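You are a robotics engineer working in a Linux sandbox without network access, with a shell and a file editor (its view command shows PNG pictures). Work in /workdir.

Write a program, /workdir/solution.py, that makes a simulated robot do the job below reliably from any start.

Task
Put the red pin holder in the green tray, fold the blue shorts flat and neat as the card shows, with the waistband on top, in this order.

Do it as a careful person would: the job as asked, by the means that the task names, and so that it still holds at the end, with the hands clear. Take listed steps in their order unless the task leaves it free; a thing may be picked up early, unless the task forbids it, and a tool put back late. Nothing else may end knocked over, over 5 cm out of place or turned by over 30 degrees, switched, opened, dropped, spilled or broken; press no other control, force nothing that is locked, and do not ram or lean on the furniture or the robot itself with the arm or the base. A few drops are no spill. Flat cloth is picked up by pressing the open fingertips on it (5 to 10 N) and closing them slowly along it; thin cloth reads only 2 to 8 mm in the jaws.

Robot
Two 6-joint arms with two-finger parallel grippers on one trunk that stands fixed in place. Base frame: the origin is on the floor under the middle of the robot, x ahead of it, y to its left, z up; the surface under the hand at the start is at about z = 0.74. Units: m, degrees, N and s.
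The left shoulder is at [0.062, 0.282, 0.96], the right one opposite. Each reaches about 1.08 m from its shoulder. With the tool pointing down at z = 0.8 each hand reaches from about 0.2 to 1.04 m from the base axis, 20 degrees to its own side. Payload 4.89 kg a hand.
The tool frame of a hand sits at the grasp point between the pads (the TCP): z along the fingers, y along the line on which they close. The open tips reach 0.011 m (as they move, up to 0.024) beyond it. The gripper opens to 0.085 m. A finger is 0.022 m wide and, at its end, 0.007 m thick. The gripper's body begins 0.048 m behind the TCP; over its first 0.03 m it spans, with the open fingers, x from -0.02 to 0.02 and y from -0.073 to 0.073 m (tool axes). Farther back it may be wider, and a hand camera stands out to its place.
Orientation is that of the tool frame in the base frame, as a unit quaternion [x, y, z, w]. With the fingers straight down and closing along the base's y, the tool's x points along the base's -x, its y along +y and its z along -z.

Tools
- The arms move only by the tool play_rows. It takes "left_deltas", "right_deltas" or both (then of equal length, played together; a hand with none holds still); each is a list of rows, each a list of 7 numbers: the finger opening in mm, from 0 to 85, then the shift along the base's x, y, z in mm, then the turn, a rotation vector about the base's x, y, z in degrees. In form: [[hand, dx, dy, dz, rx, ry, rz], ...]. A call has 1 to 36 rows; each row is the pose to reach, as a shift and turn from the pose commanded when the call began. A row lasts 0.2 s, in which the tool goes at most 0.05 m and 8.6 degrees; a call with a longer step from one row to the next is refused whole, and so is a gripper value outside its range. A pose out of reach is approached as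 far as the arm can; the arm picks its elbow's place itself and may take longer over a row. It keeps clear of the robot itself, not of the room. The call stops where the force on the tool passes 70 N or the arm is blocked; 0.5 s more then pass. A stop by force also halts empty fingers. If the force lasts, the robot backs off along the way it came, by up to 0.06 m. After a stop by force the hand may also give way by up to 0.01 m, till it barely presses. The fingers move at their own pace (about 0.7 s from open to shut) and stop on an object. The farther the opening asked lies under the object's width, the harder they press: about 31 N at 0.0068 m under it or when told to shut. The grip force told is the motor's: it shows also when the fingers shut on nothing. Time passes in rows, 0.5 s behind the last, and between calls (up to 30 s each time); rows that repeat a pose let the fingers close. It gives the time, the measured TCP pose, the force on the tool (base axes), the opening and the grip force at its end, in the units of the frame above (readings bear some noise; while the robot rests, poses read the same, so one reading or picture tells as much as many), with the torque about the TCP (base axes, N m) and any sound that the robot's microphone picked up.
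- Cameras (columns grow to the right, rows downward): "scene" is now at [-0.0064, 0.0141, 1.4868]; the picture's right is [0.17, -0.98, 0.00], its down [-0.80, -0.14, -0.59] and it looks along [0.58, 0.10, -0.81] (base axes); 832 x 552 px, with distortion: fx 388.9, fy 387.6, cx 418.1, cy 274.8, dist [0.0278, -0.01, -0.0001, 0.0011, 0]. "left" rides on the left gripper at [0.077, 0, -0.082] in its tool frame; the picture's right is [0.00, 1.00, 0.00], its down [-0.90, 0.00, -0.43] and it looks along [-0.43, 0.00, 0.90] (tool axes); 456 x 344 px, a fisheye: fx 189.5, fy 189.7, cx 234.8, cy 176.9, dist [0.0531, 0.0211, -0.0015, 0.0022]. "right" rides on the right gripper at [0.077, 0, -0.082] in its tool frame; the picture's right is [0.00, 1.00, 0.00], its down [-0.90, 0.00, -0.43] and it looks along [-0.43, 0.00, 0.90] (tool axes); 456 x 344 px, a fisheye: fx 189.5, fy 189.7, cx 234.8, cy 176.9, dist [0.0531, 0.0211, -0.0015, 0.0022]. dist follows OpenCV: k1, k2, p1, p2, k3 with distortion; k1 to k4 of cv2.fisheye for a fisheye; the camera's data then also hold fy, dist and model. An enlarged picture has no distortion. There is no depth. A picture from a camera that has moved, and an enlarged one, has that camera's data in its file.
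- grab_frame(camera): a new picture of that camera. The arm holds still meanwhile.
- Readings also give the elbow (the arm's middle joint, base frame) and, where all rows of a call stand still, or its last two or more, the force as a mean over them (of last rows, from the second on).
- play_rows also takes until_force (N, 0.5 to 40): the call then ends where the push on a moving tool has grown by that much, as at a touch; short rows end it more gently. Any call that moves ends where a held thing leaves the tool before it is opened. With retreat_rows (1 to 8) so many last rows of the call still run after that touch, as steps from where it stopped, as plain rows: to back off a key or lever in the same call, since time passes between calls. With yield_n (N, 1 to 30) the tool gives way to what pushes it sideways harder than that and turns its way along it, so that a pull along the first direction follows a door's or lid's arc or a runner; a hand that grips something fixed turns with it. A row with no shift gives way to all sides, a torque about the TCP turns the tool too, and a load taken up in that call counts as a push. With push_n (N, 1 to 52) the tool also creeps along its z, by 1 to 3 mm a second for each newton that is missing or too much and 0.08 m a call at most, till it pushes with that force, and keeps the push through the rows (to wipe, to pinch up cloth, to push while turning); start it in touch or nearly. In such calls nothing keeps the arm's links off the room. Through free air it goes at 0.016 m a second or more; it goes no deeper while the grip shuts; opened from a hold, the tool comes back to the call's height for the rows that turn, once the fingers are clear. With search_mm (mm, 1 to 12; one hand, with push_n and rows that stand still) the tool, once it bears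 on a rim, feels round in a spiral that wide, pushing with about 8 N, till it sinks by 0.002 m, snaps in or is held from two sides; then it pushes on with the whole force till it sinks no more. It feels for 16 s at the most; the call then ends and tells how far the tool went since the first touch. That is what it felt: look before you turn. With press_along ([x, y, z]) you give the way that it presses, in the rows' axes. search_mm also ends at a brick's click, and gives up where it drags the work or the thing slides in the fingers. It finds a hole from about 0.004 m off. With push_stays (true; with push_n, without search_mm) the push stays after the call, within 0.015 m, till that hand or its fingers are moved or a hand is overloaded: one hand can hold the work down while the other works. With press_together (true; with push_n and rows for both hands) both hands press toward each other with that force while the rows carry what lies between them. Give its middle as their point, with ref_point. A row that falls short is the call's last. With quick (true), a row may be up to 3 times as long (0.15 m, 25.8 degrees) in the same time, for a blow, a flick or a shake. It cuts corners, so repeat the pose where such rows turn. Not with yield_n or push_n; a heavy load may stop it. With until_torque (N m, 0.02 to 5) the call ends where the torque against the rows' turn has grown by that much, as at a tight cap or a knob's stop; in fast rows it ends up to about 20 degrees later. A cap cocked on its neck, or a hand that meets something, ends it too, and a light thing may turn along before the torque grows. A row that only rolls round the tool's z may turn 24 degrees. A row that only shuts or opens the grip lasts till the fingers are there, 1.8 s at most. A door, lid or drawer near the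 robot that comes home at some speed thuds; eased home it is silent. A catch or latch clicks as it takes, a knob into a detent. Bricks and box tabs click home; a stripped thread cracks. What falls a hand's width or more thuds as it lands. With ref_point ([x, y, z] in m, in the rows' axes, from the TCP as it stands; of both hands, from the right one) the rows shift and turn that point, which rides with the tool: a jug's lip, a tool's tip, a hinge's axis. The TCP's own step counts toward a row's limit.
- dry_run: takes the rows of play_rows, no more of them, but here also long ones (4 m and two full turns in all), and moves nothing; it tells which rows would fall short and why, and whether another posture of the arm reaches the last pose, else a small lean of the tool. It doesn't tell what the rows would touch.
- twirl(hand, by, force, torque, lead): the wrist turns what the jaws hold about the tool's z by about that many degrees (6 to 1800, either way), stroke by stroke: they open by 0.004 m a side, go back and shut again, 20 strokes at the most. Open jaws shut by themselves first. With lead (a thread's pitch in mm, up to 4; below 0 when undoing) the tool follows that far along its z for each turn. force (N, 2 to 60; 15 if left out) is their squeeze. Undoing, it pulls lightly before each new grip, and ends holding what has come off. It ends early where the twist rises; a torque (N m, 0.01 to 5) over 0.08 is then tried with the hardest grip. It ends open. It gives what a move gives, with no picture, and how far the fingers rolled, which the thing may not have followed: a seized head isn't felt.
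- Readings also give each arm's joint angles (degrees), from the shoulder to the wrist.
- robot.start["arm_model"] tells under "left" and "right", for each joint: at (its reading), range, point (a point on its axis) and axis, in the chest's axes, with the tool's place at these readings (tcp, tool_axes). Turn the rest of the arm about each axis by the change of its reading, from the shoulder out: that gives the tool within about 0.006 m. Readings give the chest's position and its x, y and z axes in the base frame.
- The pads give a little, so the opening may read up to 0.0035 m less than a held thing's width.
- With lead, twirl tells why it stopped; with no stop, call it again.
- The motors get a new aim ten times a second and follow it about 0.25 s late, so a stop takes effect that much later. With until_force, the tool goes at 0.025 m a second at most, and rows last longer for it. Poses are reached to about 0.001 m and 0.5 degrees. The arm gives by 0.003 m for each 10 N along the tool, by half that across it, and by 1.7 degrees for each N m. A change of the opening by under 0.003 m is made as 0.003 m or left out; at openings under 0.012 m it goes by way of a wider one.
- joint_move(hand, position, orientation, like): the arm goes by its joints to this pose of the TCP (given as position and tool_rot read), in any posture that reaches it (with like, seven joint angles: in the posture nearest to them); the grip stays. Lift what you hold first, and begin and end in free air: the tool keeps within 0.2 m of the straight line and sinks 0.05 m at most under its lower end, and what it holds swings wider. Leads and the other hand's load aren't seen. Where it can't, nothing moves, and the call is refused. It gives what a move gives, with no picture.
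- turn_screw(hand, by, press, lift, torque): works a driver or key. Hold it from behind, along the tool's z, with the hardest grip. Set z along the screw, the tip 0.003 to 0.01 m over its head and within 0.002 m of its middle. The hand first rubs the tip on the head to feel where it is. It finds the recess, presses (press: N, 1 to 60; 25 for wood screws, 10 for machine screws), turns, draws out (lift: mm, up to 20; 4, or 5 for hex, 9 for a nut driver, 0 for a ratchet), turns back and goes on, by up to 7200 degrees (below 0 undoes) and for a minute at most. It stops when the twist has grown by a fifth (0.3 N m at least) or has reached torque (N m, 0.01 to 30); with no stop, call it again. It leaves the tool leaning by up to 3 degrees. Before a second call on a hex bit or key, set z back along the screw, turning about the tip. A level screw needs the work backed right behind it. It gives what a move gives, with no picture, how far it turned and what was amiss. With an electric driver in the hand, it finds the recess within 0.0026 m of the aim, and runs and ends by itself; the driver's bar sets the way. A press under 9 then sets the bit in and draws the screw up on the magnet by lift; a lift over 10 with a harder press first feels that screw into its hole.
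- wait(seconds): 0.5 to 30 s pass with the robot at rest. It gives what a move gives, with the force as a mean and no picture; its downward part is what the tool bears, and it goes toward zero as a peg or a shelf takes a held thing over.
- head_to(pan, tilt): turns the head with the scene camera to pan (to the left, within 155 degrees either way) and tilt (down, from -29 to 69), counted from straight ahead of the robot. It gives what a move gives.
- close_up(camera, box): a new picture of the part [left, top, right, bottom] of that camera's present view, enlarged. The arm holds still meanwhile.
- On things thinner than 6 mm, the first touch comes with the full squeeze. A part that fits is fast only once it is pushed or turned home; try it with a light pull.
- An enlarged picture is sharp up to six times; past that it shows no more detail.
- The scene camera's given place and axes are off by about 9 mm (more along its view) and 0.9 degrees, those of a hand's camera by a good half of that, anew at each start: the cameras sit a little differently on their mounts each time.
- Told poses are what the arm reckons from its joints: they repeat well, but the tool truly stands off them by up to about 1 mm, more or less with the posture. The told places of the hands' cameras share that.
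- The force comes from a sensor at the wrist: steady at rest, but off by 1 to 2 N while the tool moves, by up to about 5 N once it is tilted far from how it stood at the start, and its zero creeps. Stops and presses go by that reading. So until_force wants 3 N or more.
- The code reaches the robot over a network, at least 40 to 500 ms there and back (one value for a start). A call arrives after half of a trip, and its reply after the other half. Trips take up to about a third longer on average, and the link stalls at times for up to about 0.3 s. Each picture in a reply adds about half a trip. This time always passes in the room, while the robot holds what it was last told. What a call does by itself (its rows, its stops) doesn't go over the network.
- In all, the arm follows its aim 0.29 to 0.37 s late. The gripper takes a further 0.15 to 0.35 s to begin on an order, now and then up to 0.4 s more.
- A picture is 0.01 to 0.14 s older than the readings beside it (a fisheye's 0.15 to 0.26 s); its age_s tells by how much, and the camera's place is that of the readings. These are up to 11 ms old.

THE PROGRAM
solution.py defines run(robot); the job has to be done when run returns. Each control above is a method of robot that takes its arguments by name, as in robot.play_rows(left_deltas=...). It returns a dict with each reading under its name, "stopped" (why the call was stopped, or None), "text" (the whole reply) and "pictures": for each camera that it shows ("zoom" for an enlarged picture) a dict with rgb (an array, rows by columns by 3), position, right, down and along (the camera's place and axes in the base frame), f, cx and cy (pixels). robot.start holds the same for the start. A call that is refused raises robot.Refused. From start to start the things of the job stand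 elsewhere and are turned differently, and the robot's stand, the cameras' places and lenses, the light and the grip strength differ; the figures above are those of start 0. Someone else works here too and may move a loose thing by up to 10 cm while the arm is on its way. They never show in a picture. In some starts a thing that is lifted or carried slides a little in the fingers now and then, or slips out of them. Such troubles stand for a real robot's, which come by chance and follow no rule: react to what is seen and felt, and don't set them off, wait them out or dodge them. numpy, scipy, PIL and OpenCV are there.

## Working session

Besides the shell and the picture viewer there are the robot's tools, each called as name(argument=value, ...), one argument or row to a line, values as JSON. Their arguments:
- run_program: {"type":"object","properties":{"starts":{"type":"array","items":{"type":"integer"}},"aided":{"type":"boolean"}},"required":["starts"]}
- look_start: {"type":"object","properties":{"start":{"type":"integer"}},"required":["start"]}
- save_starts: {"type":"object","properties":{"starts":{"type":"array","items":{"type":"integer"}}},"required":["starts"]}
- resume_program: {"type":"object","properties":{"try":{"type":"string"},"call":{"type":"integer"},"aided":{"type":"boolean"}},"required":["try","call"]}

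Start 0 reads:
time_s: 0.0
left_position: [0.5166, 0.2941, 0.9879]
left_tool_rot: [0.0, 1.0, 0.0, 0.0]
left_ft_force: [0.0, 0.0, 0.0]
left_ft_torque: [0.0, 0.0, 0.0]
left_finger_gap: 0.085
left_grip_force: 0.1
left_joint angles: [-1.0, -0.7, 0.0, 114.0, 113.3, 90.0, -1.0]
left_elbow: [0.055, 0.4131, 1.385]
right_position: [0.68, -0.1806, 1.0026]
right_tool_rot: [-0.001, 1.0, 0.0, 0.0]
right_ft_force: [0.0, 0.0, 0.0]
right_ft_torque: [0.0, 0.0, 0.0]
right_finger_gap: 0.085
right_grip_force: 0.0
right_joint angles: [9.5, 24.0, 0.0, 81.3, 105.3, 90.0, 9.4]
right_elbow: [0.229, -0.385, 1.3479]
chest position: [0.0, -0.0001, 0.9601]
chest axes: [[1.0, 0.0, 0.0], [0.0, 1.0, 0.0], [0.0, 0.0, 1.0]]
head pan, tilt: [10.0, 53.8]
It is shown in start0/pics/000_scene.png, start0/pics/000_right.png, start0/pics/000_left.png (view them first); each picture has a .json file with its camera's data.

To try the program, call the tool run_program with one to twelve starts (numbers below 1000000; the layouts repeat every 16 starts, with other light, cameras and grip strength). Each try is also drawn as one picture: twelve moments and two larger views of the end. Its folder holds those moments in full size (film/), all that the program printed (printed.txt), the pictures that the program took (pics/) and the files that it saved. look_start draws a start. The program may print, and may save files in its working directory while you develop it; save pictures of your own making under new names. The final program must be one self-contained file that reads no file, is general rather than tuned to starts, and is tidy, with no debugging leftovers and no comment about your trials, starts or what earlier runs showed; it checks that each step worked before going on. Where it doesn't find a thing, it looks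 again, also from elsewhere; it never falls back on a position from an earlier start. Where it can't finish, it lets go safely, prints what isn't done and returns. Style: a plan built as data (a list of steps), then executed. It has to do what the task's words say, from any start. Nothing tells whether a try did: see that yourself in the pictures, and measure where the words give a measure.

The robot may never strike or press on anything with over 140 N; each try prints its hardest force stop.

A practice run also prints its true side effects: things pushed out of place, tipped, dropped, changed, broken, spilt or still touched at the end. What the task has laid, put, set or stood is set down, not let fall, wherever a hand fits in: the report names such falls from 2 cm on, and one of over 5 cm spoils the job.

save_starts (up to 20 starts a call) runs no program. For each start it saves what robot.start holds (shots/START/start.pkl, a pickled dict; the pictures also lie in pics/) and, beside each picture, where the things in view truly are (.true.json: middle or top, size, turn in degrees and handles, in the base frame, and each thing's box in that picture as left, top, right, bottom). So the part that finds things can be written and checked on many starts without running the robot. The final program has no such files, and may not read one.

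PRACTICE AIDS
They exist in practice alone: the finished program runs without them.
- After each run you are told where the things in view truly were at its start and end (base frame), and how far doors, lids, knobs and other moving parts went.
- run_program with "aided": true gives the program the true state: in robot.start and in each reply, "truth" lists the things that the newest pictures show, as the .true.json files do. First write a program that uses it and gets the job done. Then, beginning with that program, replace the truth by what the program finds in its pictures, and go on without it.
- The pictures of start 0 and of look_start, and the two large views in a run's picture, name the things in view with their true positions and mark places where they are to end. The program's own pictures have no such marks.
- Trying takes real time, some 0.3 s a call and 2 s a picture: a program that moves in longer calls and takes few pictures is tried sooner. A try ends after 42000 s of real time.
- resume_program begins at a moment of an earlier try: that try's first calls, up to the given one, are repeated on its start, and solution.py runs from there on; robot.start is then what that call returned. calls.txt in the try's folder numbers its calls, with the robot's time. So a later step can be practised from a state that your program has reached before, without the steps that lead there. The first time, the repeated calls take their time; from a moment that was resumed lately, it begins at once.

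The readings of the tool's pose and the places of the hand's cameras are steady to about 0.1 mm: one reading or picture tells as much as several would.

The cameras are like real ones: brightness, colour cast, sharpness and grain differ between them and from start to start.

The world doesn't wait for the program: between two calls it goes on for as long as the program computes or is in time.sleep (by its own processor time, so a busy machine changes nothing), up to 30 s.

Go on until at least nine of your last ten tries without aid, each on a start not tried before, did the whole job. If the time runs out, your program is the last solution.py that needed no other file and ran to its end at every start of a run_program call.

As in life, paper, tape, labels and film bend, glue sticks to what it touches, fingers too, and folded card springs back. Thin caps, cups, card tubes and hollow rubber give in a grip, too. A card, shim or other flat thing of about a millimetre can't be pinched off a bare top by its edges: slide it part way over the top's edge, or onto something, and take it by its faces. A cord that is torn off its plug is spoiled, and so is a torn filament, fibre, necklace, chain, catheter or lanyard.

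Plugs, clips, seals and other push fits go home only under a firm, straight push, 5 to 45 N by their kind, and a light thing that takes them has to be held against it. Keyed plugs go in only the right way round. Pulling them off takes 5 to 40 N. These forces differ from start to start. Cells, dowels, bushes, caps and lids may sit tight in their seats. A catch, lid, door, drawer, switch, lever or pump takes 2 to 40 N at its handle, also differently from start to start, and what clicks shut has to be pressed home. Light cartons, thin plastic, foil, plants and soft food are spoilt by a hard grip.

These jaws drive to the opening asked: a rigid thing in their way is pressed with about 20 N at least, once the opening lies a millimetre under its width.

```bash
cd /workdir; ls -laR . | head -50; cat start0/pics/*.json; nproc; free -g; python3 -c "import cv2, scipy, numpy; print(cv2.__version__, scipy.__version__, numpy.__version__)"; pip list 2>/dev/null
```

```text
.:
total 16
drwxr-xr-x  4 agent agent 4096 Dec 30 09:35 .
drwxr-xr-x 22 root  root  4096 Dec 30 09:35 ..
drwxr-xr-x  2 agent agent 4096 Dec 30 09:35 pics
drwxr-xr-x  3 agent agent 4096 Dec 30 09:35 start0

./pics:
total 8
drwxr-xr-x 2 agent agent 4096 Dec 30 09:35 .
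drwxr-xr-x 4 agent agent 4096 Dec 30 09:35 ..

./start0:
total 12
drwxr-xr-x 3 agent agent 4096 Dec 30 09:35 .
drwxr-xr-x 4 agent agent 4096 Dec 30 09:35 ..
drwxr-xr-x 2 agent agent 4096 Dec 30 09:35 pics

./start0/pics:
total 1084
drwxr-xr-x 2 agent agent   4096 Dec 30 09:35 .
drwxr-xr-x 3 agent agent   4096 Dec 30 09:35 ..
-rw-r--r-- 1 agent agent    270 Jan  1  1970 000_left.json
-rw-r--r-- 1 agent agent 181480 Jan  1  1970 000_left.png
-rw-r--r-- 1 agent agent    270 Jan  1  1970 000_right.json
-rw-r--r-- 1 agent agent 212200 Jan  1  1970 000_right.png
-rw-r--r-- 1 agent agent    274 Jan  1  1970 000_scene.json
-rw-r--r-- 1 agent agent 691275 Jan  1  1970 000_scene.png
{"position": [0.4405, 0.2942, 1.0695], "right": [0.0012, 1.0, -0.0003], "down": [0.903, -0.001, 0.4295], "along": [0.4295, -0.0007, -0.903], "f": 189.5, "cx": 234.8, "cy": 176.9, "fy": 189.7, "dist": [0.0531, 0.0211, -0.0015, 0.0022], "model": "fisheye", "age_s": 0.239}{"position": [0.6032, -0.1803, 1.0842], "right": [0.0006, 1.0, -0.0003], "down": [0.9029, -0.0004, 0.43], "along": [0.43, -0.0005, -0.9029], "f": 189.5, "cx": 234.8, "cy": 176.9, "fy": 189.7, "dist": [0.0531, 0.0211, -0.0015, 0.0022], "model": "fisheye", "age_s": 0.225}{"position": [-0.0064, 0.0141, 1.4868], "right": [0.1744, -0.9847, 0.0], "down": [-0.795, -0.1408, -0.5901], "along": [0.581, 0.1029, -0.8073], "f": 388.9, "cx": 418.1, "cy": 274.8, "fy": 387.6, "dist": [0.0278, -0.01, -0.0001, 0.0011, 0], "model": "radial", "age_s": 0.052}2
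               total        used        free      shared  buff/cache   available
Mem:               3           0           3           0           0           3
Swap:              0           0           0
4.12.0 1.16.1 2.3.5
```

View /workdir/start0/pics/000_scene.png

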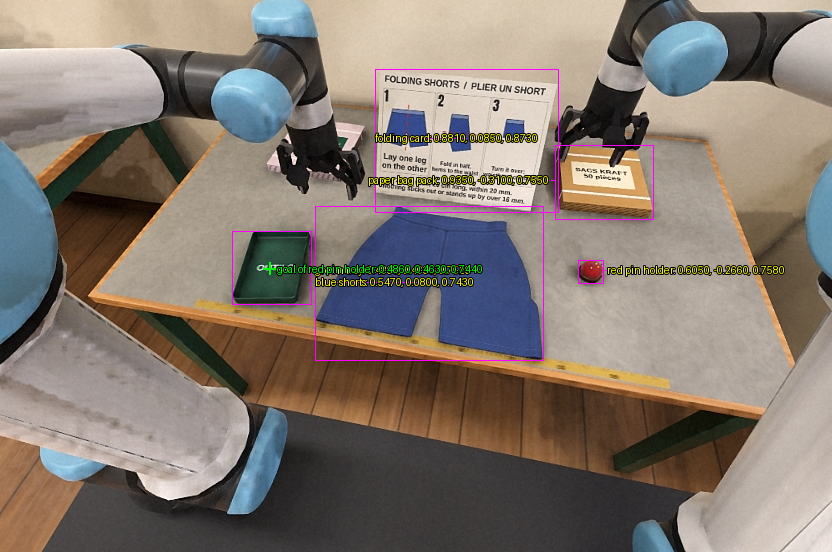

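View /workdir/start0/pics/000_right.png

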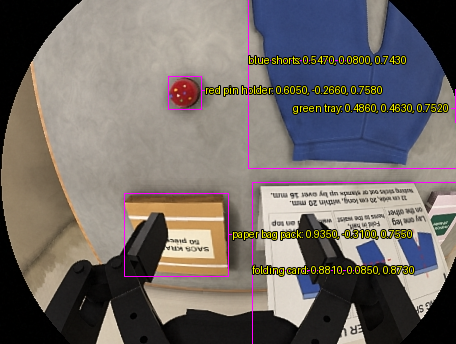

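View /workdir/start0/pics/000_left.png

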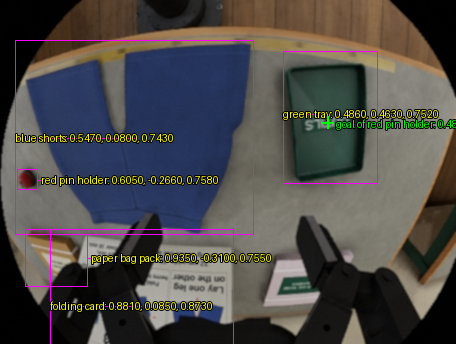

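save_starts(
  starts=[0,1,2,3,4,5,6,7,8,9,10,11,12,13,14,15],
)

```text
shots/0: start.pkl, pics/000_scene.true.json, pics/000_right.true.json, pics/000_left.true.json
shots/1: start.pkl, pics/000_scene.true.json, pics/000_right.true.json, pics/000_left.true.json
shots/2: start.pkl, pics/000_scene.true.json, pics/000_right.true.json, pics/000_left.true.json
shots/3: start.pkl, pics/000_scene.true.json, pics/000_right.true.json, pics/000_left.true.json
shots/4: start.pkl, pics/000_scene.true.json, pics/000_right.true.json, pics/000_left.true.json
shots/5: start.pkl, pics/000_scene.true.json, pics/000_right.true.json, pics/000_left.true.json
shots/6: start.pkl, pics/000_scene.true.json, pics/000_right.true.json, pics/000_left.true.json
shots/7: start.pkl, pics/000_scene.true.json, pics/000_right.true.json, pics/000_left.true.json
shots/8: start.pkl, pics/000_scene.true.json, pics/000_right.true.json, pics/000_left.true.json
shots/9: start.pkl, pics/000_scene.true.json, pics/000_right.true.json, pics/000_left.true.json
shots/10: start.pkl, pics/000_scene.true.json, pics/000_right.true.json, pics/000_left.true.json
shots/11: start.pkl, pics/000_scene.true.json, pics/000_right.true.json, pics/000_left.true.json
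shots/12: start.pkl, pics/000_scene.true.json, pics/000_right.true.json, pics/000_left.true.json
shots/13: start.pkl, pics/000_scene.true.json, pics/000_right.true.json, pics/000_left.true.json
shots/14: start.pkl, pics/000_scene.true.json, pics/000_right.true.json, pics/000_left.true.json
shots/15: start.pkl, pics/000_scene.true.json, pics/000_right.true.json, pics/000_left.true.json
```

```bash
cd /workdir; ls -la shots/0 shots/0/pics; cat shots/0/pics/000_scene.true.json; echo; python3 -c "
import pickle
s=pickle.load(open('shots/0/start.pkl','rb'))
for k,v in s.items():
    if k=='pictures':
        for c,p in v.items(): print(c,{a:(b if a!='rgb' else b.shape) for a,b in p.items()})
    else: print(k,':',v)
"
mkdir -p v; python3 -c "
import pickle,cv2,numpy as np
ims=[]
for i in range(16):
    s=pickle.load(open(f'shots/{i}/start.pkl','rb'))
    im=s['pictures']['scene']['rgb'][:,:,::-1].copy()
    cv2.putText(im,str(i),(10,40),0,1.3,(0,0,255),3)
    ims.append(im)
for k in range(4):
    a=ims[4*k:4*k+4]
    cv2.imwrite(f'v/m{k}.png',np.vstack([np.hstack(a[:2]),np.hstack(a[2:])]))
"
```

```text
shots/0:
total 2284
drwxr-xr-x  3 agent agent    4096 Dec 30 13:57 .
drwxr-xr-x 18 agent agent    4096 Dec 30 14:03 ..
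drwxr-xr-x  2 agent agent    4096 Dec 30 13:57 pics
-rw-r--r--  1 agent agent 2324003 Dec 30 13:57 start.pkl

shots/0/pics:
total 1128
drwxr-xr-x 2 agent agent   4096 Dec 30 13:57 .
drwxr-xr-x 3 agent agent   4096 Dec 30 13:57 ..
-rw-r--r-- 1 agent agent    270 Jan  1  1970 000_left.json
-rw-r--r-- 1 agent agent 178798 Jan  1  1970 000_left.png
-rw-r--r-- 1 agent agent   1157 Jan  1  1970 000_left.true.json
-rw-r--r-- 1 agent agent    270 Jan  1  1970 000_right.json
-rw-r--r-- 1 agent agent 212073 Jan  1  1970 000_right.png
-rw-r--r-- 1 agent agent   1163 Jan  1  1970 000_right.true.json
-rw-r--r-- 1 agent agent    274 Jan  1  1970 000_scene.json
-rw-r--r-- 1 agent agent 728215 Jan  1  1970 000_scene.png
-rw-r--r-- 1 agent agent   1164 Jan  1  1970 000_scene.true.json
{"time_s": 0.0, "things": [{"name": "red pin holder", "centre": [0.605, -0.266, 0.758], "size": [0.05, 0.05, 0.036], "yaw": -45.0, "tilt": 0, "foot_top_z": [0.74, 0.776], "box": [578, 260, 603, 283]}, {"name": "green tray", "top": [0.486, 0.463, 0.744], "size": [0.13, 0.19], "yaw": -79.0}, {"name": "blue shorts", "centre": [0.547, 0.08, 0.743], "corners": [[0.729, 0.224, 0.752], [0.366, 0.32, 0.748], [0.365, -0.16, 0.748], [0.729, -0.068, 0.748]], "top_z": 0.759, "own_corners": [[0.366, 0.32, 0.748], [0.365, -0.16, 0.748], [0.729, -0.068, 0.748], [0.729, 0.224, 0.752]], "lies_open": 1.0, "neck": [0.73, 0.08, 0.742], "box": [315, 206, 543, 360]}, {"name": "green tray", "centre": [0.486, 0.463, 0.752], "size": [0.14, 0.2, 0.025], "yaw": -79.0, "tilt": 0, "foot_top_z": [0.74, 0.765], "box": [232, 231, 311, 304]}, {"name": "folding card", "centre": [0.881, 0.085, 0.873], "size": [0.42, 0.193, 0.265], "yaw": -89.0, "tilt": 0, "foot_top_z": [0.74, 1.005], "box": [375, 69, 558, 212]}, {"name": "paper bag pack", "centre":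 [0.935, -0.31, 0.755], "size": [0.22, 0.24, 0.03], "yaw": -88.0, "tilt": 0, "foot_top_z": [0.74, 0.77], "box": [555, 145, 653, 219]}]}
stopped : None
text : time_s: 0.0
left_position: [0.5166, 0.2941, 0.9879]
left_tool_rot: [0.0, 1.0, 0.0, 0.0]
left_ft_force: [0.0, 0.0, 0.0]
left_ft_torque: [0.0, 0.0, 0.0]
left_finger_gap: 0.085
left_grip_force: 0.1
left_joint angles: [-1.0, -0.7, 0.0, 114.0, 113.3, 90.0, -1.0]
left_elbow: [0.055, 0.4131, 1.385]
right_position: [0.68, -0.1806, 1.0026]
right_tool_rot: [-0.001, 1.0, 0.0, 0.0]
right_ft_force: [0.0, 0.0, 0.0]
right_ft_torque: [0.0, 0.0, 0.0]
right_finger_gap: 0.085
right_grip_force: 0.0
right_joint angles: [9.5, 24.0, 0.0, 81.3, 105.3, 90.0, 9.4]
right_elbow: [0.229, -0.385, 1.3479]
chest position: [0.0, -0.0001, 0.9601]
chest axes: [[1.0, 0.0, 0.0], [0.0, 1.0, 0.0], [0.0, 0.0, 1.0]]
head pan, tilt: [10.0, 53.8]
time_s : 0.0
left_position : [0.5166, 0.2941, 0.9879]
left_tool_rot : [0.0, 1.0, 0.0, 0.0]
left_ft_force : [0.0, 0.0, 0.0]
left_ft_torque : [0.0, 0.0, 0.0]
left_finger_gap : 0.085
left_grip_force : 0.1
left_joint angles : [-1.0, -0.7, 0.0, 114.0, 113.3, 90.0, -1.0]
left_elbow : [0.055, 0.4131, 1.385]
right_position : [0.68, -0.1806, 1.0026]
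right_tool_rot : [-0.001, 1.0, 0.0, 0.0]
right_ft_force : [0.0, 0.0, 0.0]
right_ft_torque : [0.0, 0.0, 0.0]
right_finger_gap : 0.085
right_grip_force : 0.0
right_joint angles : [9.5, 24.0, 0.0, 81.3, 105.3, 90.0, 9.4]
right_elbow : [0.229, -0.385, 1.3479]
chest position : [0.0, -0.0001, 0.9601]
chest axes : [[1.0, 0.0, 0.0], [0.0, 1.0, 0.0], [0.0, 0.0, 1.0]]
head pan, tilt : [10.0, 53.8]
scene {'position': array([-0.0064,  0.0141,  1.4868]), 'right': array([ 0.1744, -0.9847,  0.    ]), 'down': array([-0.795 , -0.1408, -0.5901]), 'along': array([ 0.581 ,  0.1029, -0.8073]), 'f': 388.9, 'cx': 418.1, 'cy': 274.8, 'fy': 387.6, 'dist': array([ 0.0278, -0.01  , -0.0001,  0.0011,  0.    ]), 'model': 'radial', 'age_s': 0.052, 'rgb': (552, 832, 3)}
right {'position': array([ 0.6032, -0.1803,  1.0842]), 'right': array([ 6.e-04,  1.e+00, -3.e-04]), 'down': array([ 9.029e-01, -4.000e-04,  4.300e-01]), 'along': array([ 4.300e-01, -5.000e-04, -9.029e-01]), 'f': 189.5, 'cx': 234.8, 'cy': 176.9, 'fy': 189.7, 'dist': array([ 0.0531,  0.0211, -0.0015,  0.0022]), 'model': 'fisheye', 'age_s': 0.225, 'rgb': (344, 456, 3)}
left {'position': array([0.4405, 0.2942, 1.0695]), 'right': array([ 1.2e-03,  1.0e+00, -3.0e-04]), 'down': array([ 0.903 , -0.001 ,  0.4295]), 'along': array([ 4.295e-01, -7.000e-04, -9.030e-01]), 'f': 189.5, 'cx': 234.8, 'cy': 176.9, 'fy': 189.7, 'dist': array([ 0.0531,  0.0211, -0.0015,  0.0022]), 'model': 'fisheye', 'age_s': 0.239, 'rgb': (344, 456, 3)}
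arm_model : {'left': {'at': [-1.01, -0.73, 0.0, 114.03, 113.28, 90.0, -0.98], 'range': [[-170.0, 170.0], [-95.0, 112.0], [0.0, 0.0], [2.0, 164.0], [-66.0, 273.0], [-170.0, 170.0], [-175.0, 175.0]], 'point': [[0.06, 0.42, 0.0], [0.0624, 0.282, 0.0], [0.0624, 0.282, 0.0], [0.0547, 0.4129, 0.425], [0.4147, 0.4193, 0.2699], [0.4169, 0.2923, 0.2699], [0.5169, 0.294, 0.1699]], 'axis': [[0.0, 0.0, -1.0], [-0.0176, 0.9998, 0.0], [0.0, 0.0, 0.0], [-0.0176, 0.9998, 0.0], [0.0176, -0.9998, 0.0], [0.9998, 0.0176, -0.0003], [0.0003, 0.0, 1.0]], 'slides': [False, False, False, False, False, False, False], 'tcp': [0.5168, 0.294, 0.0278], 'tool_axes': [[-1.0, -0.0006, 0.0003], [-0.0006, 1.0, 0.0], [-0.0003, 0.0, -1.0]]}, 'right': {'at': [9.49, 24.0, 0.0, 81.3, 105.3, 90.0, 9.42], 'range': [[-170.0, 170.0], [-95.0, 112.0], [0.0, 0.0], [2.0, 164.0], [-66.0, 273.0], [-170.0, 170.0], [-175.0, 175.0]], 'point': [[0.06, -0.42, 0.0], [0.0373, -0.2839, 0.0], [0.0373, -0.2839, 0.0], [0.2294, -0.3846, 0.3882], [0.6023, -0.3223, 0.2848], [0.5814, -0.197, 0.2848], [0.68, -0.1805, 0.1848]], 'axis': [[0.0, 0.0, 1.0], [-0.1648, 0.9863, 0.0], [0.0, 0.0, 0.0], [-0.1648, 0.9863, 0.0], [0.1648, -0.9863, 0.0], [-0.9863, -0.1648, 0.0001], [-0.0001, 0.0, -1.0]], 'slides': [False, False, False, False, False, False, False], 'tcp': [0.68, -0.1805, 0.0427], 'tool_axes': [[-1.0, -0.0012, 0.0001], [-0.0012, 1.0, 0.0], [-0.0001, 0.0, -1.0]]}}
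```

View /workdir/v/m0.png

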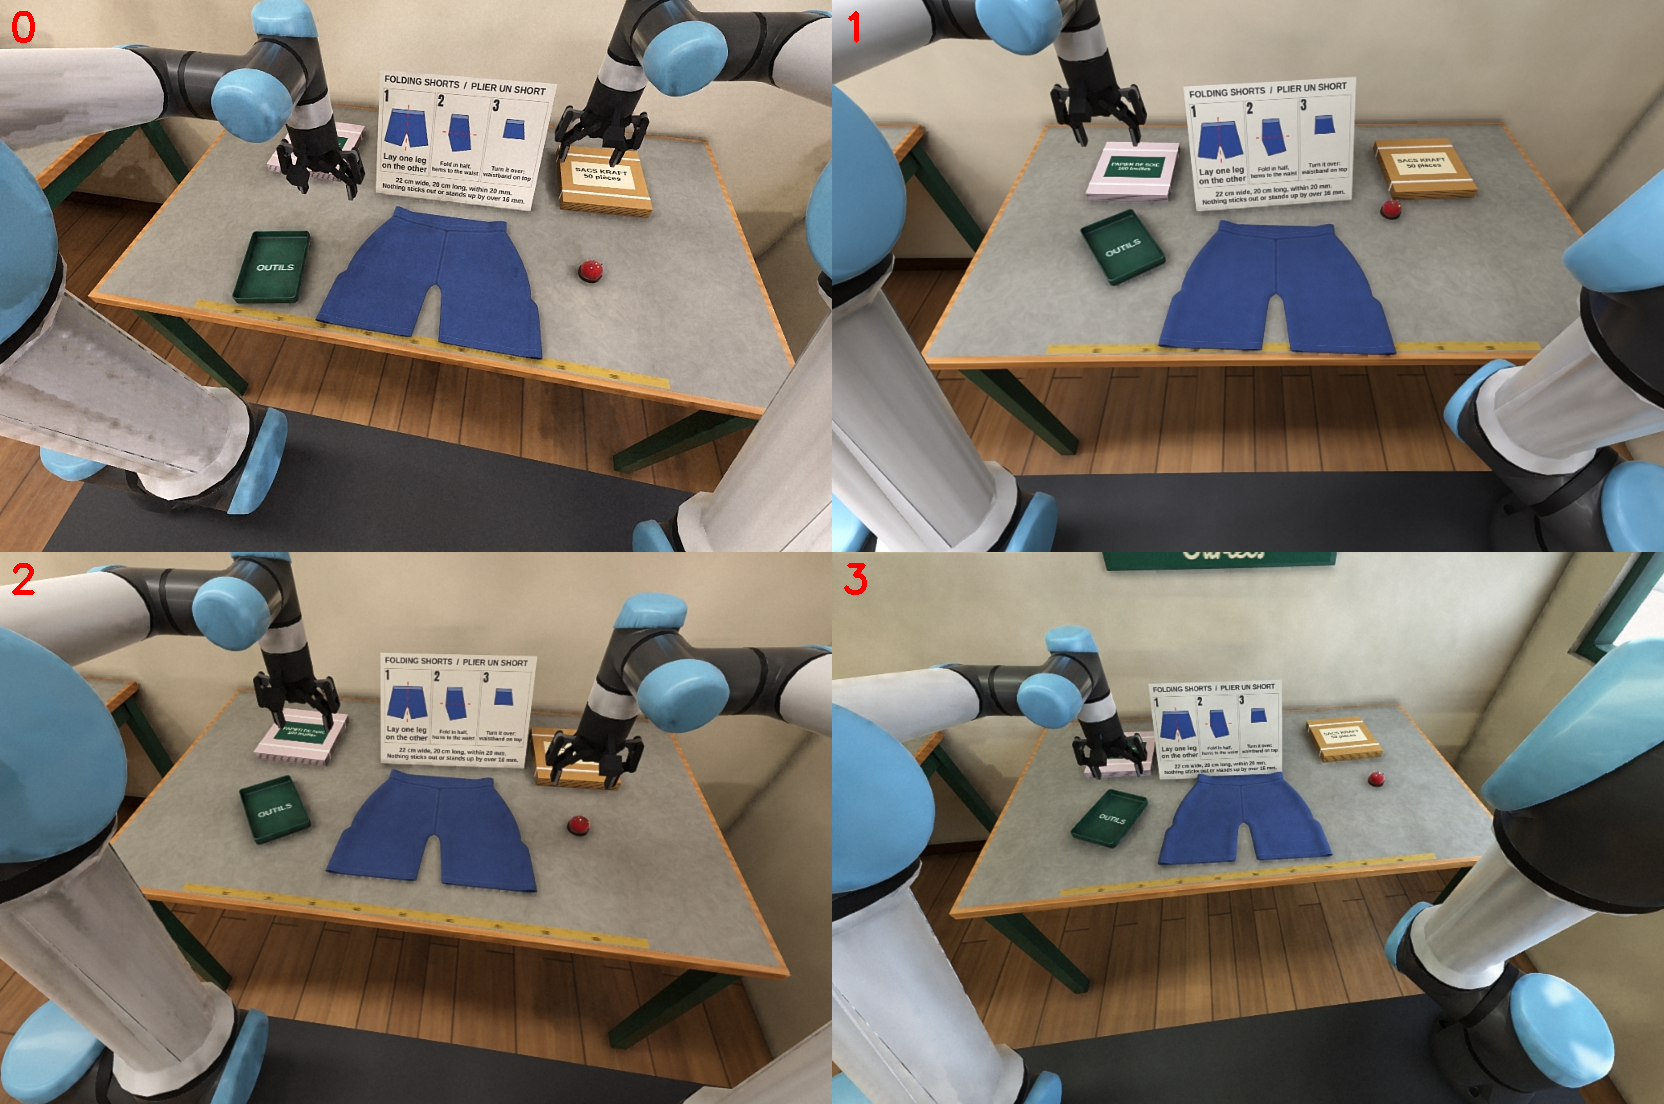

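View /workdir/v/m1.png

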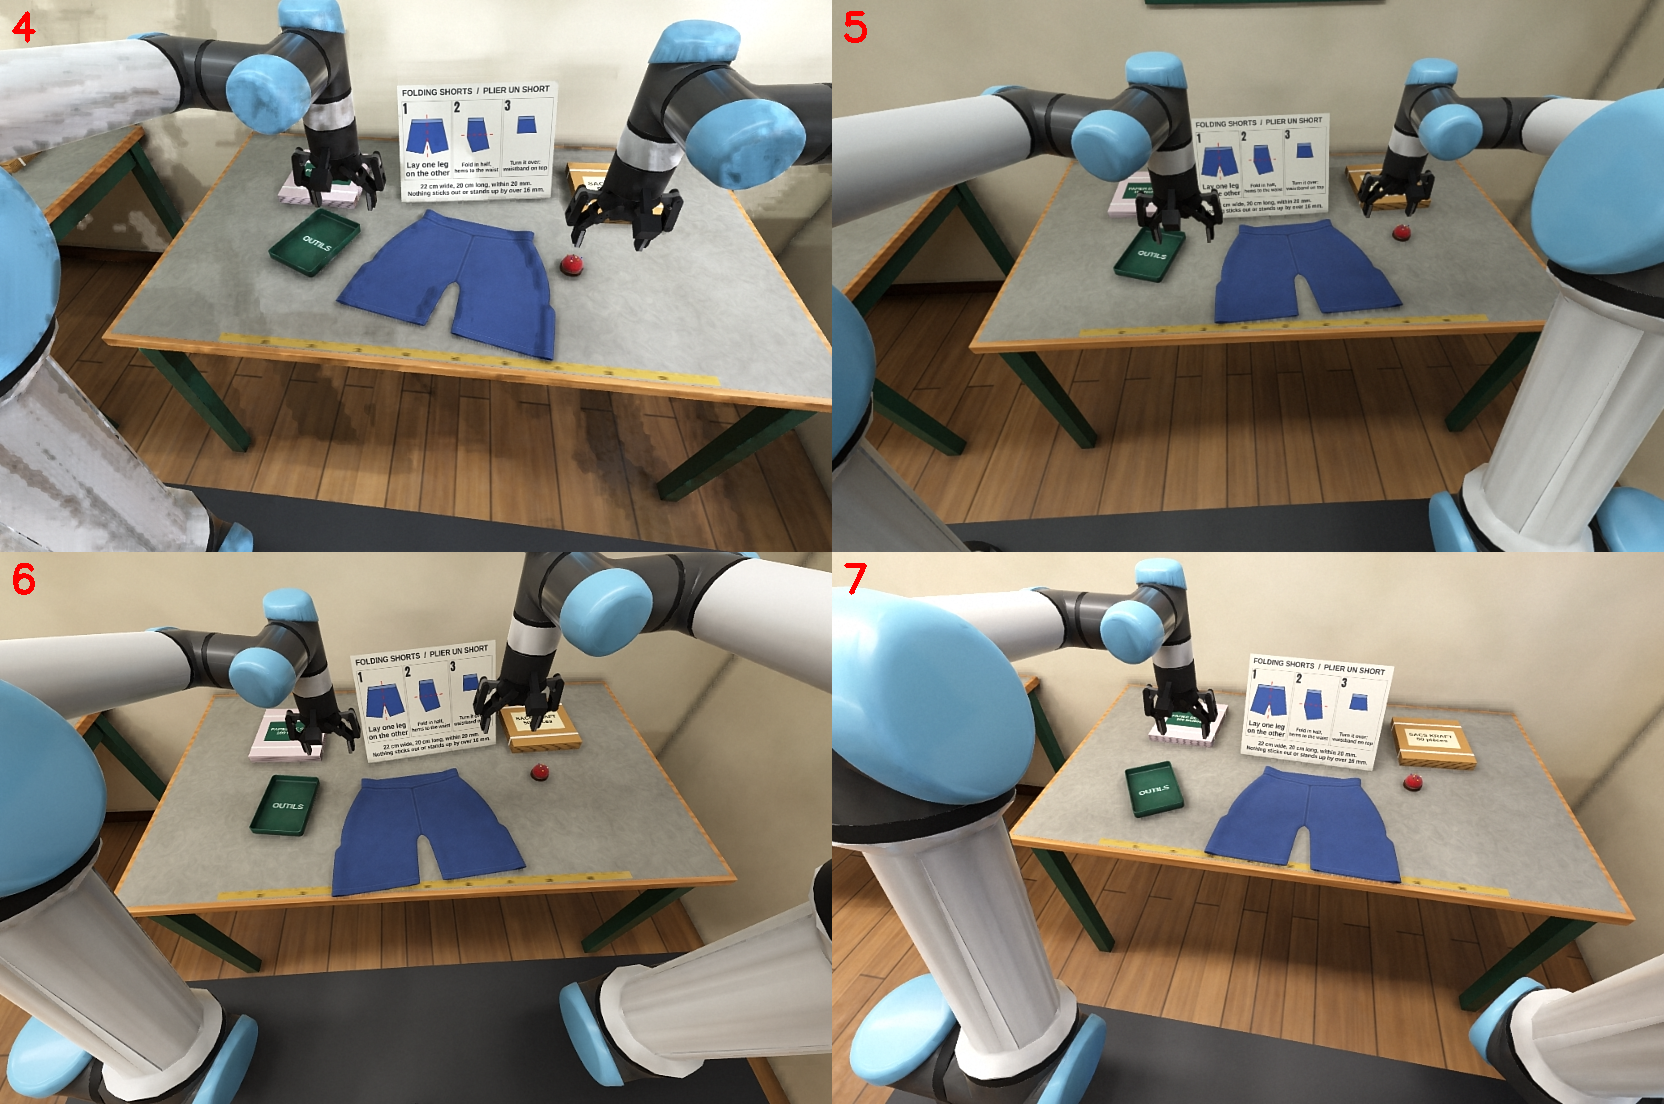

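View /workdir/v/m2.png

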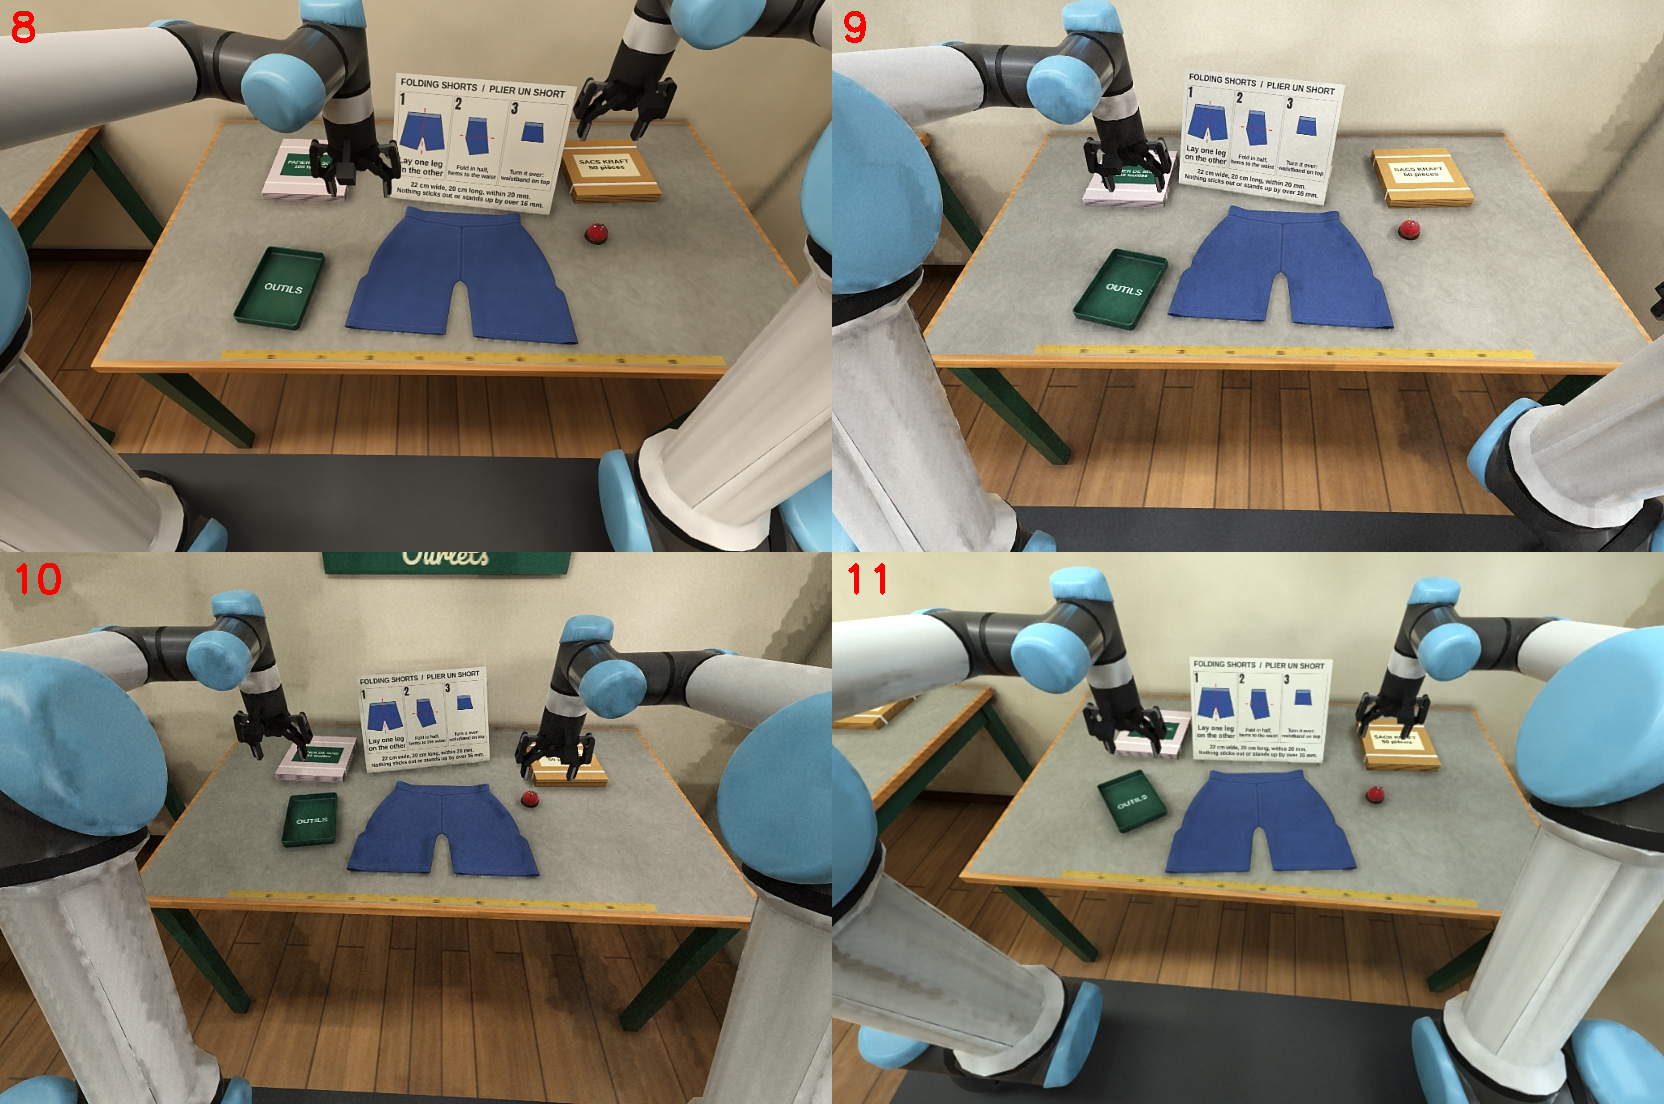

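View /workdir/v/m3.png

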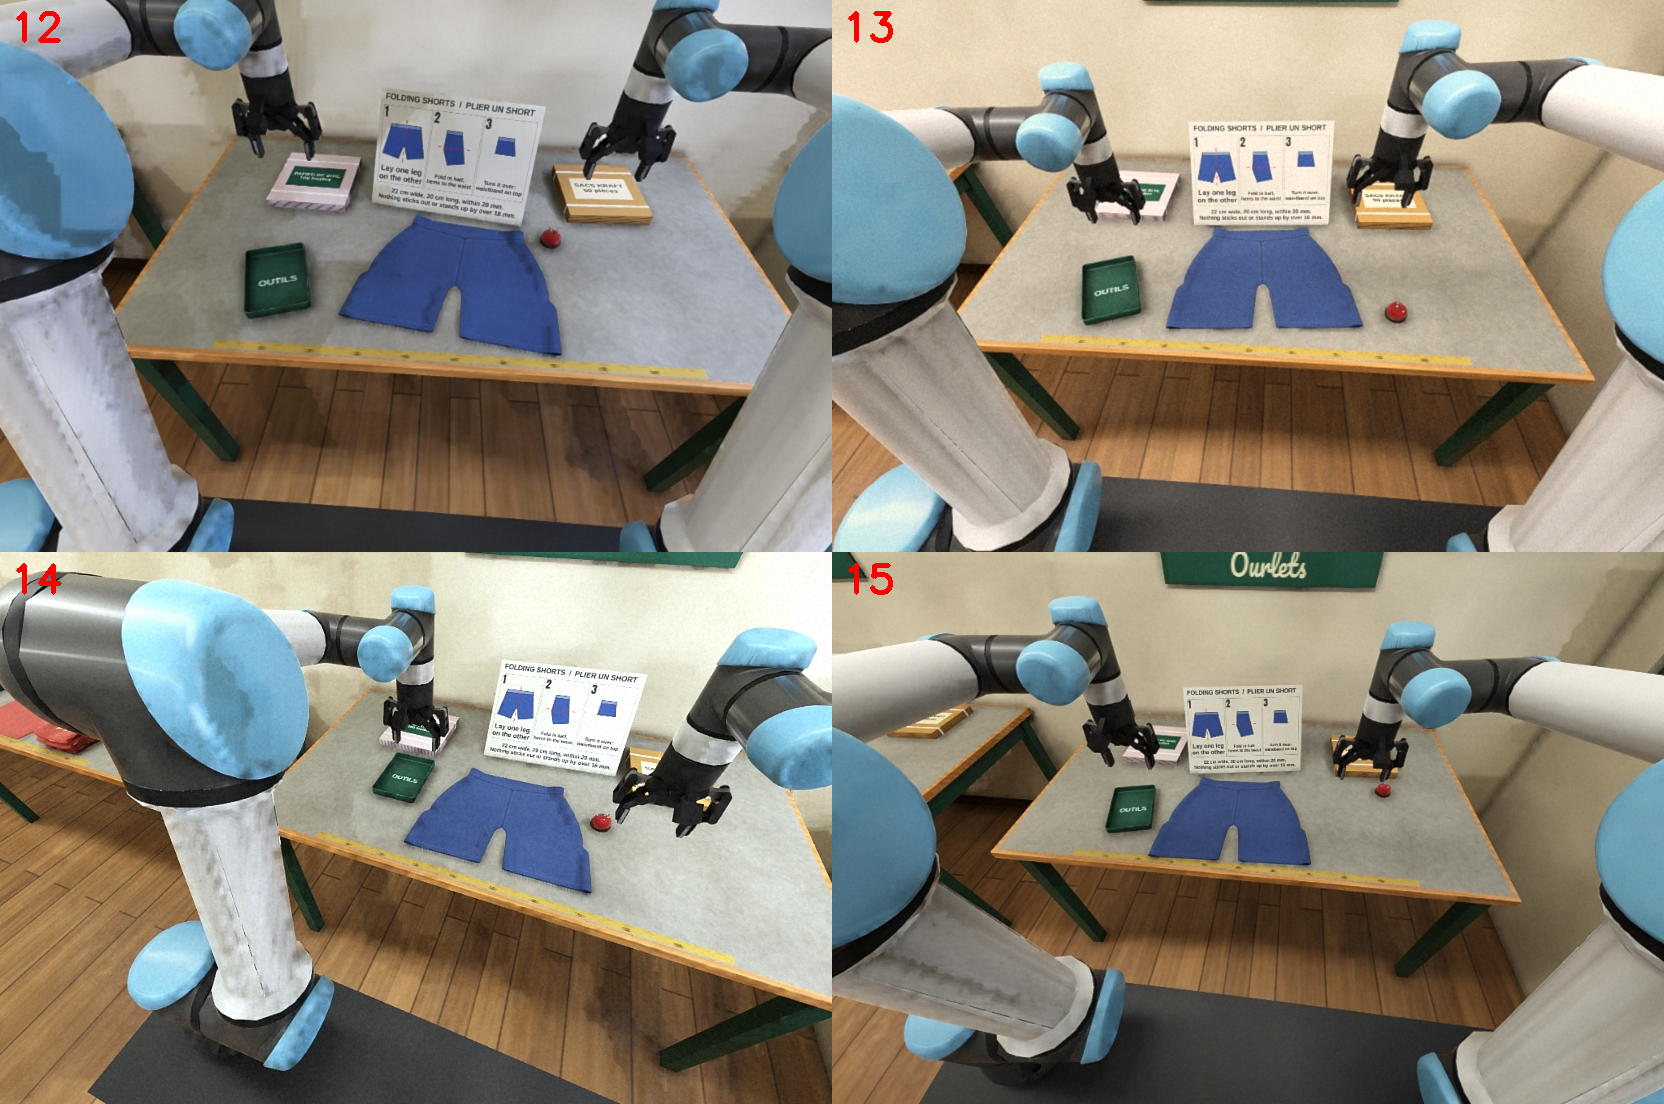

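```bash
cd /workdir; python3 -c "
import json,pickle
for i in range(16):
    s=pickle.load(open(f'shots/{i}/start.pkl','rb'))
    print('==',i,s['left_position'],s['right_position'],s['head pan, tilt'],s['pictures']['scene']['f'],s['pictures']['scene']['position'],s['chest position'], s['pictures']['left']['f'],s['pictures']['left']['rgb'].shape)
    t=json.load(open(f'shots/{i}/pics/000_scene.true.json'))['things']
    for x in t:
        if x['name']=='blue shorts': print('  shorts',x['own_corners'],x['neck'],x['top_z'])
        elif 'centre' in x: print('  ',x['name'],x['centre'],x['size'],x['yaw'])
"
```

```text
== 0 [0.5166, 0.2941, 0.9879] [0.68, -0.1806, 1.0026] [10.0, 53.8] 388.9 [-0.0064  0.0141  1.4868] [0.0, -0.0001, 0.9601] 189.5 (344, 456, 3)
   red pin holder [0.605, -0.266, 0.758] [0.05, 0.05, 0.036] -45.0
  shorts [[0.366, 0.32, 0.748], [0.365, -0.16, 0.748], [0.729, -0.068, 0.748], [0.729, 0.224, 0.752]] [0.73, 0.08, 0.742] 0.759
   green tray [0.486, 0.463, 0.752] [0.14, 0.2, 0.025] -79.0
   folding card [0.881, 0.085, 0.873] [0.42, 0.193, 0.265] -89.0
   paper bag pack [0.935, -0.31, 0.755] [0.22, 0.24, 0.03] -88.0
== 1 [0.6585, 0.2396, 1.0663] [0.3745, -0.6482, 1.07] [-0.4, 50.8] 414.7 [-1.7000e-03 -5.0000e-04  1.4911e+00] [0.0001, 0.0001, 0.96] 189.5 (344, 456, 3)
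   red pin holder [0.81, -0.385, 0.758] [0.05, 0.05, 0.036] 114.0
  shorts [[0.414, 0.175, 0.748], [0.392, -0.304, 0.748], [0.759, -0.229, 0.748], [0.773, 0.063, 0.752]] [0.767, -0.082, 0.742] 0.759
   green tray [0.689, 0.296, 0.752] [0.14, 0.2, 0.025] -57.0
== 2 [0.6124, 0.3147, 1.0636] [0.5744, -0.2102, 1.0162] [7.9, 49.3] 396.9 [-8.0000e-04  1.1900e-02  1.4934e+00] [0.0, -0.0002, 0.9602] 189.5 (344, 456, 3)
   red pin holder [0.71, -0.298, 0.758] [0.05, 0.05, 0.036] 135.0
  shorts [[0.492, 0.295, 0.748], [0.502, -0.185, 0.748], [0.864, -0.085, 0.748], [0.857, 0.207, 0.752]] [0.861, 0.063, 0.742] 0.759
   green tray [0.666, 0.484, 0.752] [0.14, 0.2, 0.025] -55.0
== 3 [0.6598, 0.2062, 0.9936] [0.3876, -0.6628, 1.0074] [-6.6, 46.5] 340.4 [ 0.0024 -0.0101  1.4977] [-0.0002, 0.0001, 0.9602] 189.5 (344, 456, 3)
   red pin holder [0.834, -0.552, 0.758] [0.05, 0.05, 0.036] -67.0
  shorts [[0.569, 0.16, 0.748], [0.543, -0.318, 0.748], [0.91, -0.245, 0.753], [0.924, 0.045, 0.758]] [0.918, -0.099, 0.749] 0.765
   green tray [0.759, 0.307, 0.752] [0.14, 0.2, 0.025] -115.0
== 4 [0.5686, 0.213, 1.0385] [0.5166, -0.2178, 1.0337] [6.7, 48.8] 423.7 [-1.0000e-04  1.0100e-02  1.4942e+00] [0.0001, 0.0, 0.9599] 189.5 (344, 456, 3)
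   red pin holder [0.735, -0.261, 0.758] [0.05, 0.05, 0.036] -48.0
  shorts [[0.578, 0.276, 0.748], [0.471, -0.192, 0.748], [0.846, -0.182, 0.748], [0.911, 0.103, 0.751]] [0.88, -0.038, 0.742] 0.759
   green tray [0.76, 0.371, 0.752] [0.14, 0.2, 0.025] -115.0
== 5 [0.55, 0.1088, 1.0453] [0.6782, -0.3253, 0.99] [-2.3, 45.8] 381.6 [ 0.0035 -0.0035  1.4988] [-0.0, 0.0002, 0.9599] 189.5 (344, 456, 3)
   red pin holder [0.879, -0.487, 0.758] [0.05, 0.05, 0.036] -41.0
  shorts [[0.572, 0.074, 0.748], [0.607, -0.405, 0.748], [0.963, -0.286, 0.748], [0.941, 0.005, 0.752]] [0.953, -0.139, 0.742] 0.759
   green tray [0.83, 0.261, 0.752] [0.14, 0.2, 0.025] -107.0
== 6 [0.5938, 0.1574, 0.9807] [0.5202, -0.2104, 1.0826] [-2.2, 53.8] 338.7 [-0.0052 -0.0031  1.4868] [0.0, -0.0, 0.96] 189.5 (344, 456, 3)
   red pin holder [0.709, -0.415, 0.758] [0.05, 0.05, 0.036] 62.0
  shorts [[0.342, 0.179, 0.748], [0.394, -0.298, 0.748], [0.746, -0.167, 0.748], [0.713, 0.123, 0.752]] [0.73, -0.02, 0.742] 0.759
   green tray [0.629, 0.328, 0.752] [0.14, 0.2, 0.025] -98.0
   folding card [0.917, -0.087, 0.873] [0.42, 0.193, 0.265] -81.0
== 7 [0.6568, 0.2594, 1.0377] [0.4166, -0.6028, 1.044] [9.0, 47.5] 377.5 [8.0000e-04 1.3800e-02 1.4961e+00] [-0.0, -0.0, 0.9599] 189.5 (344, 456, 3)
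   red pin holder [0.914, -0.33, 0.758] [0.05, 0.05, 0.036] 86.0
  shorts [[0.564, 0.221, 0.748], [0.546, -0.259, 0.748], [0.913, -0.18, 0.748], [0.923, 0.112, 0.752]] [0.919, -0.033, 0.742] 0.759
   green tray [0.772, 0.423, 0.752] [0.14, 0.2, 0.025] -61.0
== 8 [0.5498, 0.1086, 1.0125] [0.644, -0.3316, 1.0642] [1.4, 53.2] 405.4 [-0.0045  0.0021  1.4877] [0.0001, -0.0, 0.9602] 189.5 (344, 456, 3)
   red pin holder [0.69, -0.43, 0.758] [0.05, 0.05, 0.036] -101.0
  shorts [[0.425, 0.159, 0.748], [0.392, -0.32, 0.748], [0.761, -0.253, 0.748], [0.781, 0.038, 0.752]] [0.772, -0.106, 0.742] 0.759
   green tray [0.524, 0.309, 0.752] [0.14, 0.2, 0.025] -98.0
   folding card [0.891, -0.136, 0.873] [0.42, 0.193, 0.265] -99.0
== 9 [0.6671, 0.2303, 0.9982] [0.3943, -0.6355, 0.9766] [0.7, 48.1] 425.3 [1.3000e-03 1.0000e-03 1.4953e+00] [0.0, 0.0, 0.9599] 189.5 (344, 456, 3)
   red pin holder [0.812, -0.385, 0.758] [0.05, 0.05, 0.036] -174.0
  shorts [[0.547, 0.192, 0.748], [0.518, -0.287, 0.748], [0.886, -0.217, 0.748], [0.904, 0.074, 0.751]] [0.896, -0.07, 0.742] 0.759
   green tray [0.618, 0.301, 0.752] [0.14, 0.2, 0.025] -104.0
== 10 [0.707, 0.3421, 1.0407] [0.6978, -0.2249, 1.0098] [2.6, 43.6] 391.1 [0.0055 0.0042 1.5022] [-0.0, -0.0, 0.9599] 189.5 (344, 456, 3)
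   red pin holder [0.933, -0.275, 0.758] [0.05, 0.05, 0.036] -171.0
  shorts [[0.642, 0.228, 0.748], [0.642, -0.252, 0.748], [1.006, -0.16, 0.748], [1.005, 0.132, 0.752]] [1.006, -0.012, 0.742] 0.759
   green tray [0.823, 0.359, 0.752] [0.14, 0.2, 0.025] -81.0
== 11 [0.5476, 0.2799, 1.0369] [0.7033, -0.2592, 0.9936] [4.1, 51.0] 347.3 [-0.0022  0.0061  1.4908] [-0.0, -0.0, 0.96] 189.5 (344, 456, 3)
   red pin holder [0.74, -0.312, 0.758] [0.05, 0.05, 0.036] -28.0
  shorts [[0.432, 0.244, 0.748], [0.483, -0.233, 0.748], [0.835, -0.103, 0.748], [0.804, 0.188, 0.752]] [0.82, 0.044, 0.742] 0.759
   green tray [0.663, 0.395, 0.752] [0.14, 0.2, 0.025] -53.0
   paper bag pack [0.985, -0.41, 0.755] [0.22, 0.24, 0.03] -88.0
   folding card [0.97, 0.047, 0.873] [0.42, 0.193, 0.265] -88.0
== 12 [0.6844, 0.2924, 1.0641] [0.6935, -0.3208, 1.0436] [4.1, 48.2] 426.1 [9.0000e-04 6.3000e-03 1.4951e+00] [-0.0001, -0.0001, 0.96] 189.5 (344, 456, 3)
   red pin holder [0.829, -0.295, 0.758] [0.05, 0.05, 0.036] 56.0
  shorts [[0.551, 0.207, 0.748], [0.481, -0.268, 0.748], [0.854, -0.23, 0.748], [0.896, 0.059, 0.752]] [0.876, -0.084, 0.742] 0.759
   green tray [0.641, 0.367, 0.752] [0.14, 0.2, 0.025] -72.0
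== 13 [0.6153, 0.3498, 0.9922] [0.6304, -0.2039, 1.0503] [4.5, 47.8] 375.1 [1.3000e-03 6.9000e-03 1.4957e+00] [0.0, -0.0, 0.9598] 189.5 (344, 456, 3)
   red pin holder [0.583, -0.306, 0.758] [0.05, 0.05, 0.036] 96.0
  shorts [[0.505, 0.257, 0.748], [0.54, -0.222, 0.748], [0.896, -0.103, 0.748], [0.874, 0.188, 0.752]] [0.886, 0.044, 0.742] 0.759
   green tray [0.617, 0.427, 0.752] [0.14, 0.2, 0.025] -70.0
== 14 [0.6479, 0.3016, 1.0159] [0.5323, -0.175, 1.0328] [21.3, 47.2] 357.9 [-0.0039  0.032   1.4965] [0.0001, -0.0001, 0.96] 189.5 (344, 456, 3)
   red pin holder [0.818, -0.18, 0.758] [0.05, 0.05, 0.036] -12.0
  shorts [[0.565, 0.31, 0.748], [0.574, -0.169, 0.748], [0.936, -0.07, 0.748], [0.93, 0.222, 0.751]] [0.934, 0.078, 0.742] 0.759
   green tray [0.816, 0.411, 0.752] [0.14, 0.2, 0.025] -90.0
== 15 [0.5413, 0.3396, 1.0685] [0.5952, -0.1835, 1.0338] [6.1, 47.3] 313.7 [0.0015 0.0094 1.4964] [0.0001, 0.0, 0.9602] 189.5 (344, 456, 3)
   red pin holder [0.884, -0.362, 0.758] [0.05, 0.05, 0.036] 19.0
  shorts [[0.519, 0.373, 0.748], [0.539, -0.106, 0.748], [0.899, 0.001, 0.748], [0.886, 0.293, 0.752]] [0.893, 0.149, 0.742] 0.759
   green tray [0.705, 0.488, 0.752] [0.14, 0.2, 0.025] -76.0
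```

```bash
cd /workdir; cat > solution.py <<'EOF'
import numpy as np, cv2, time
def run(robot):
    print(robot.start.keys())
    print(robot.start.get('truth'))
    r=robot.close_up(camera='scene',box=[370,60,570,220]); print(r['text']); print({k:(v if k!='rgb' else v.shape) for k,v in r['pictures']['zoom'].items()})
    r=robot.close_up(camera='scene',box=[300,190,570,370])
    r=robot.close_up(camera='scene',box=[565,250,615,290])
    r=robot.play_rows(left_deltas=[[85,0,-10*i,-10*i,0,0,0] for i in range(1,11)])
    print(r['text']); print(r.keys(), r['pictures'].keys())
    r=robot.dry_run(right_deltas=[[85,400,0,-200,0,0,0]])
    print(r['text']); print(r.keys())
    r=robot.grab_frame(camera='left')
    print(r['text']); print(r.keys(), r['pictures'].keys())
EOF
```

```text
(no output)
```

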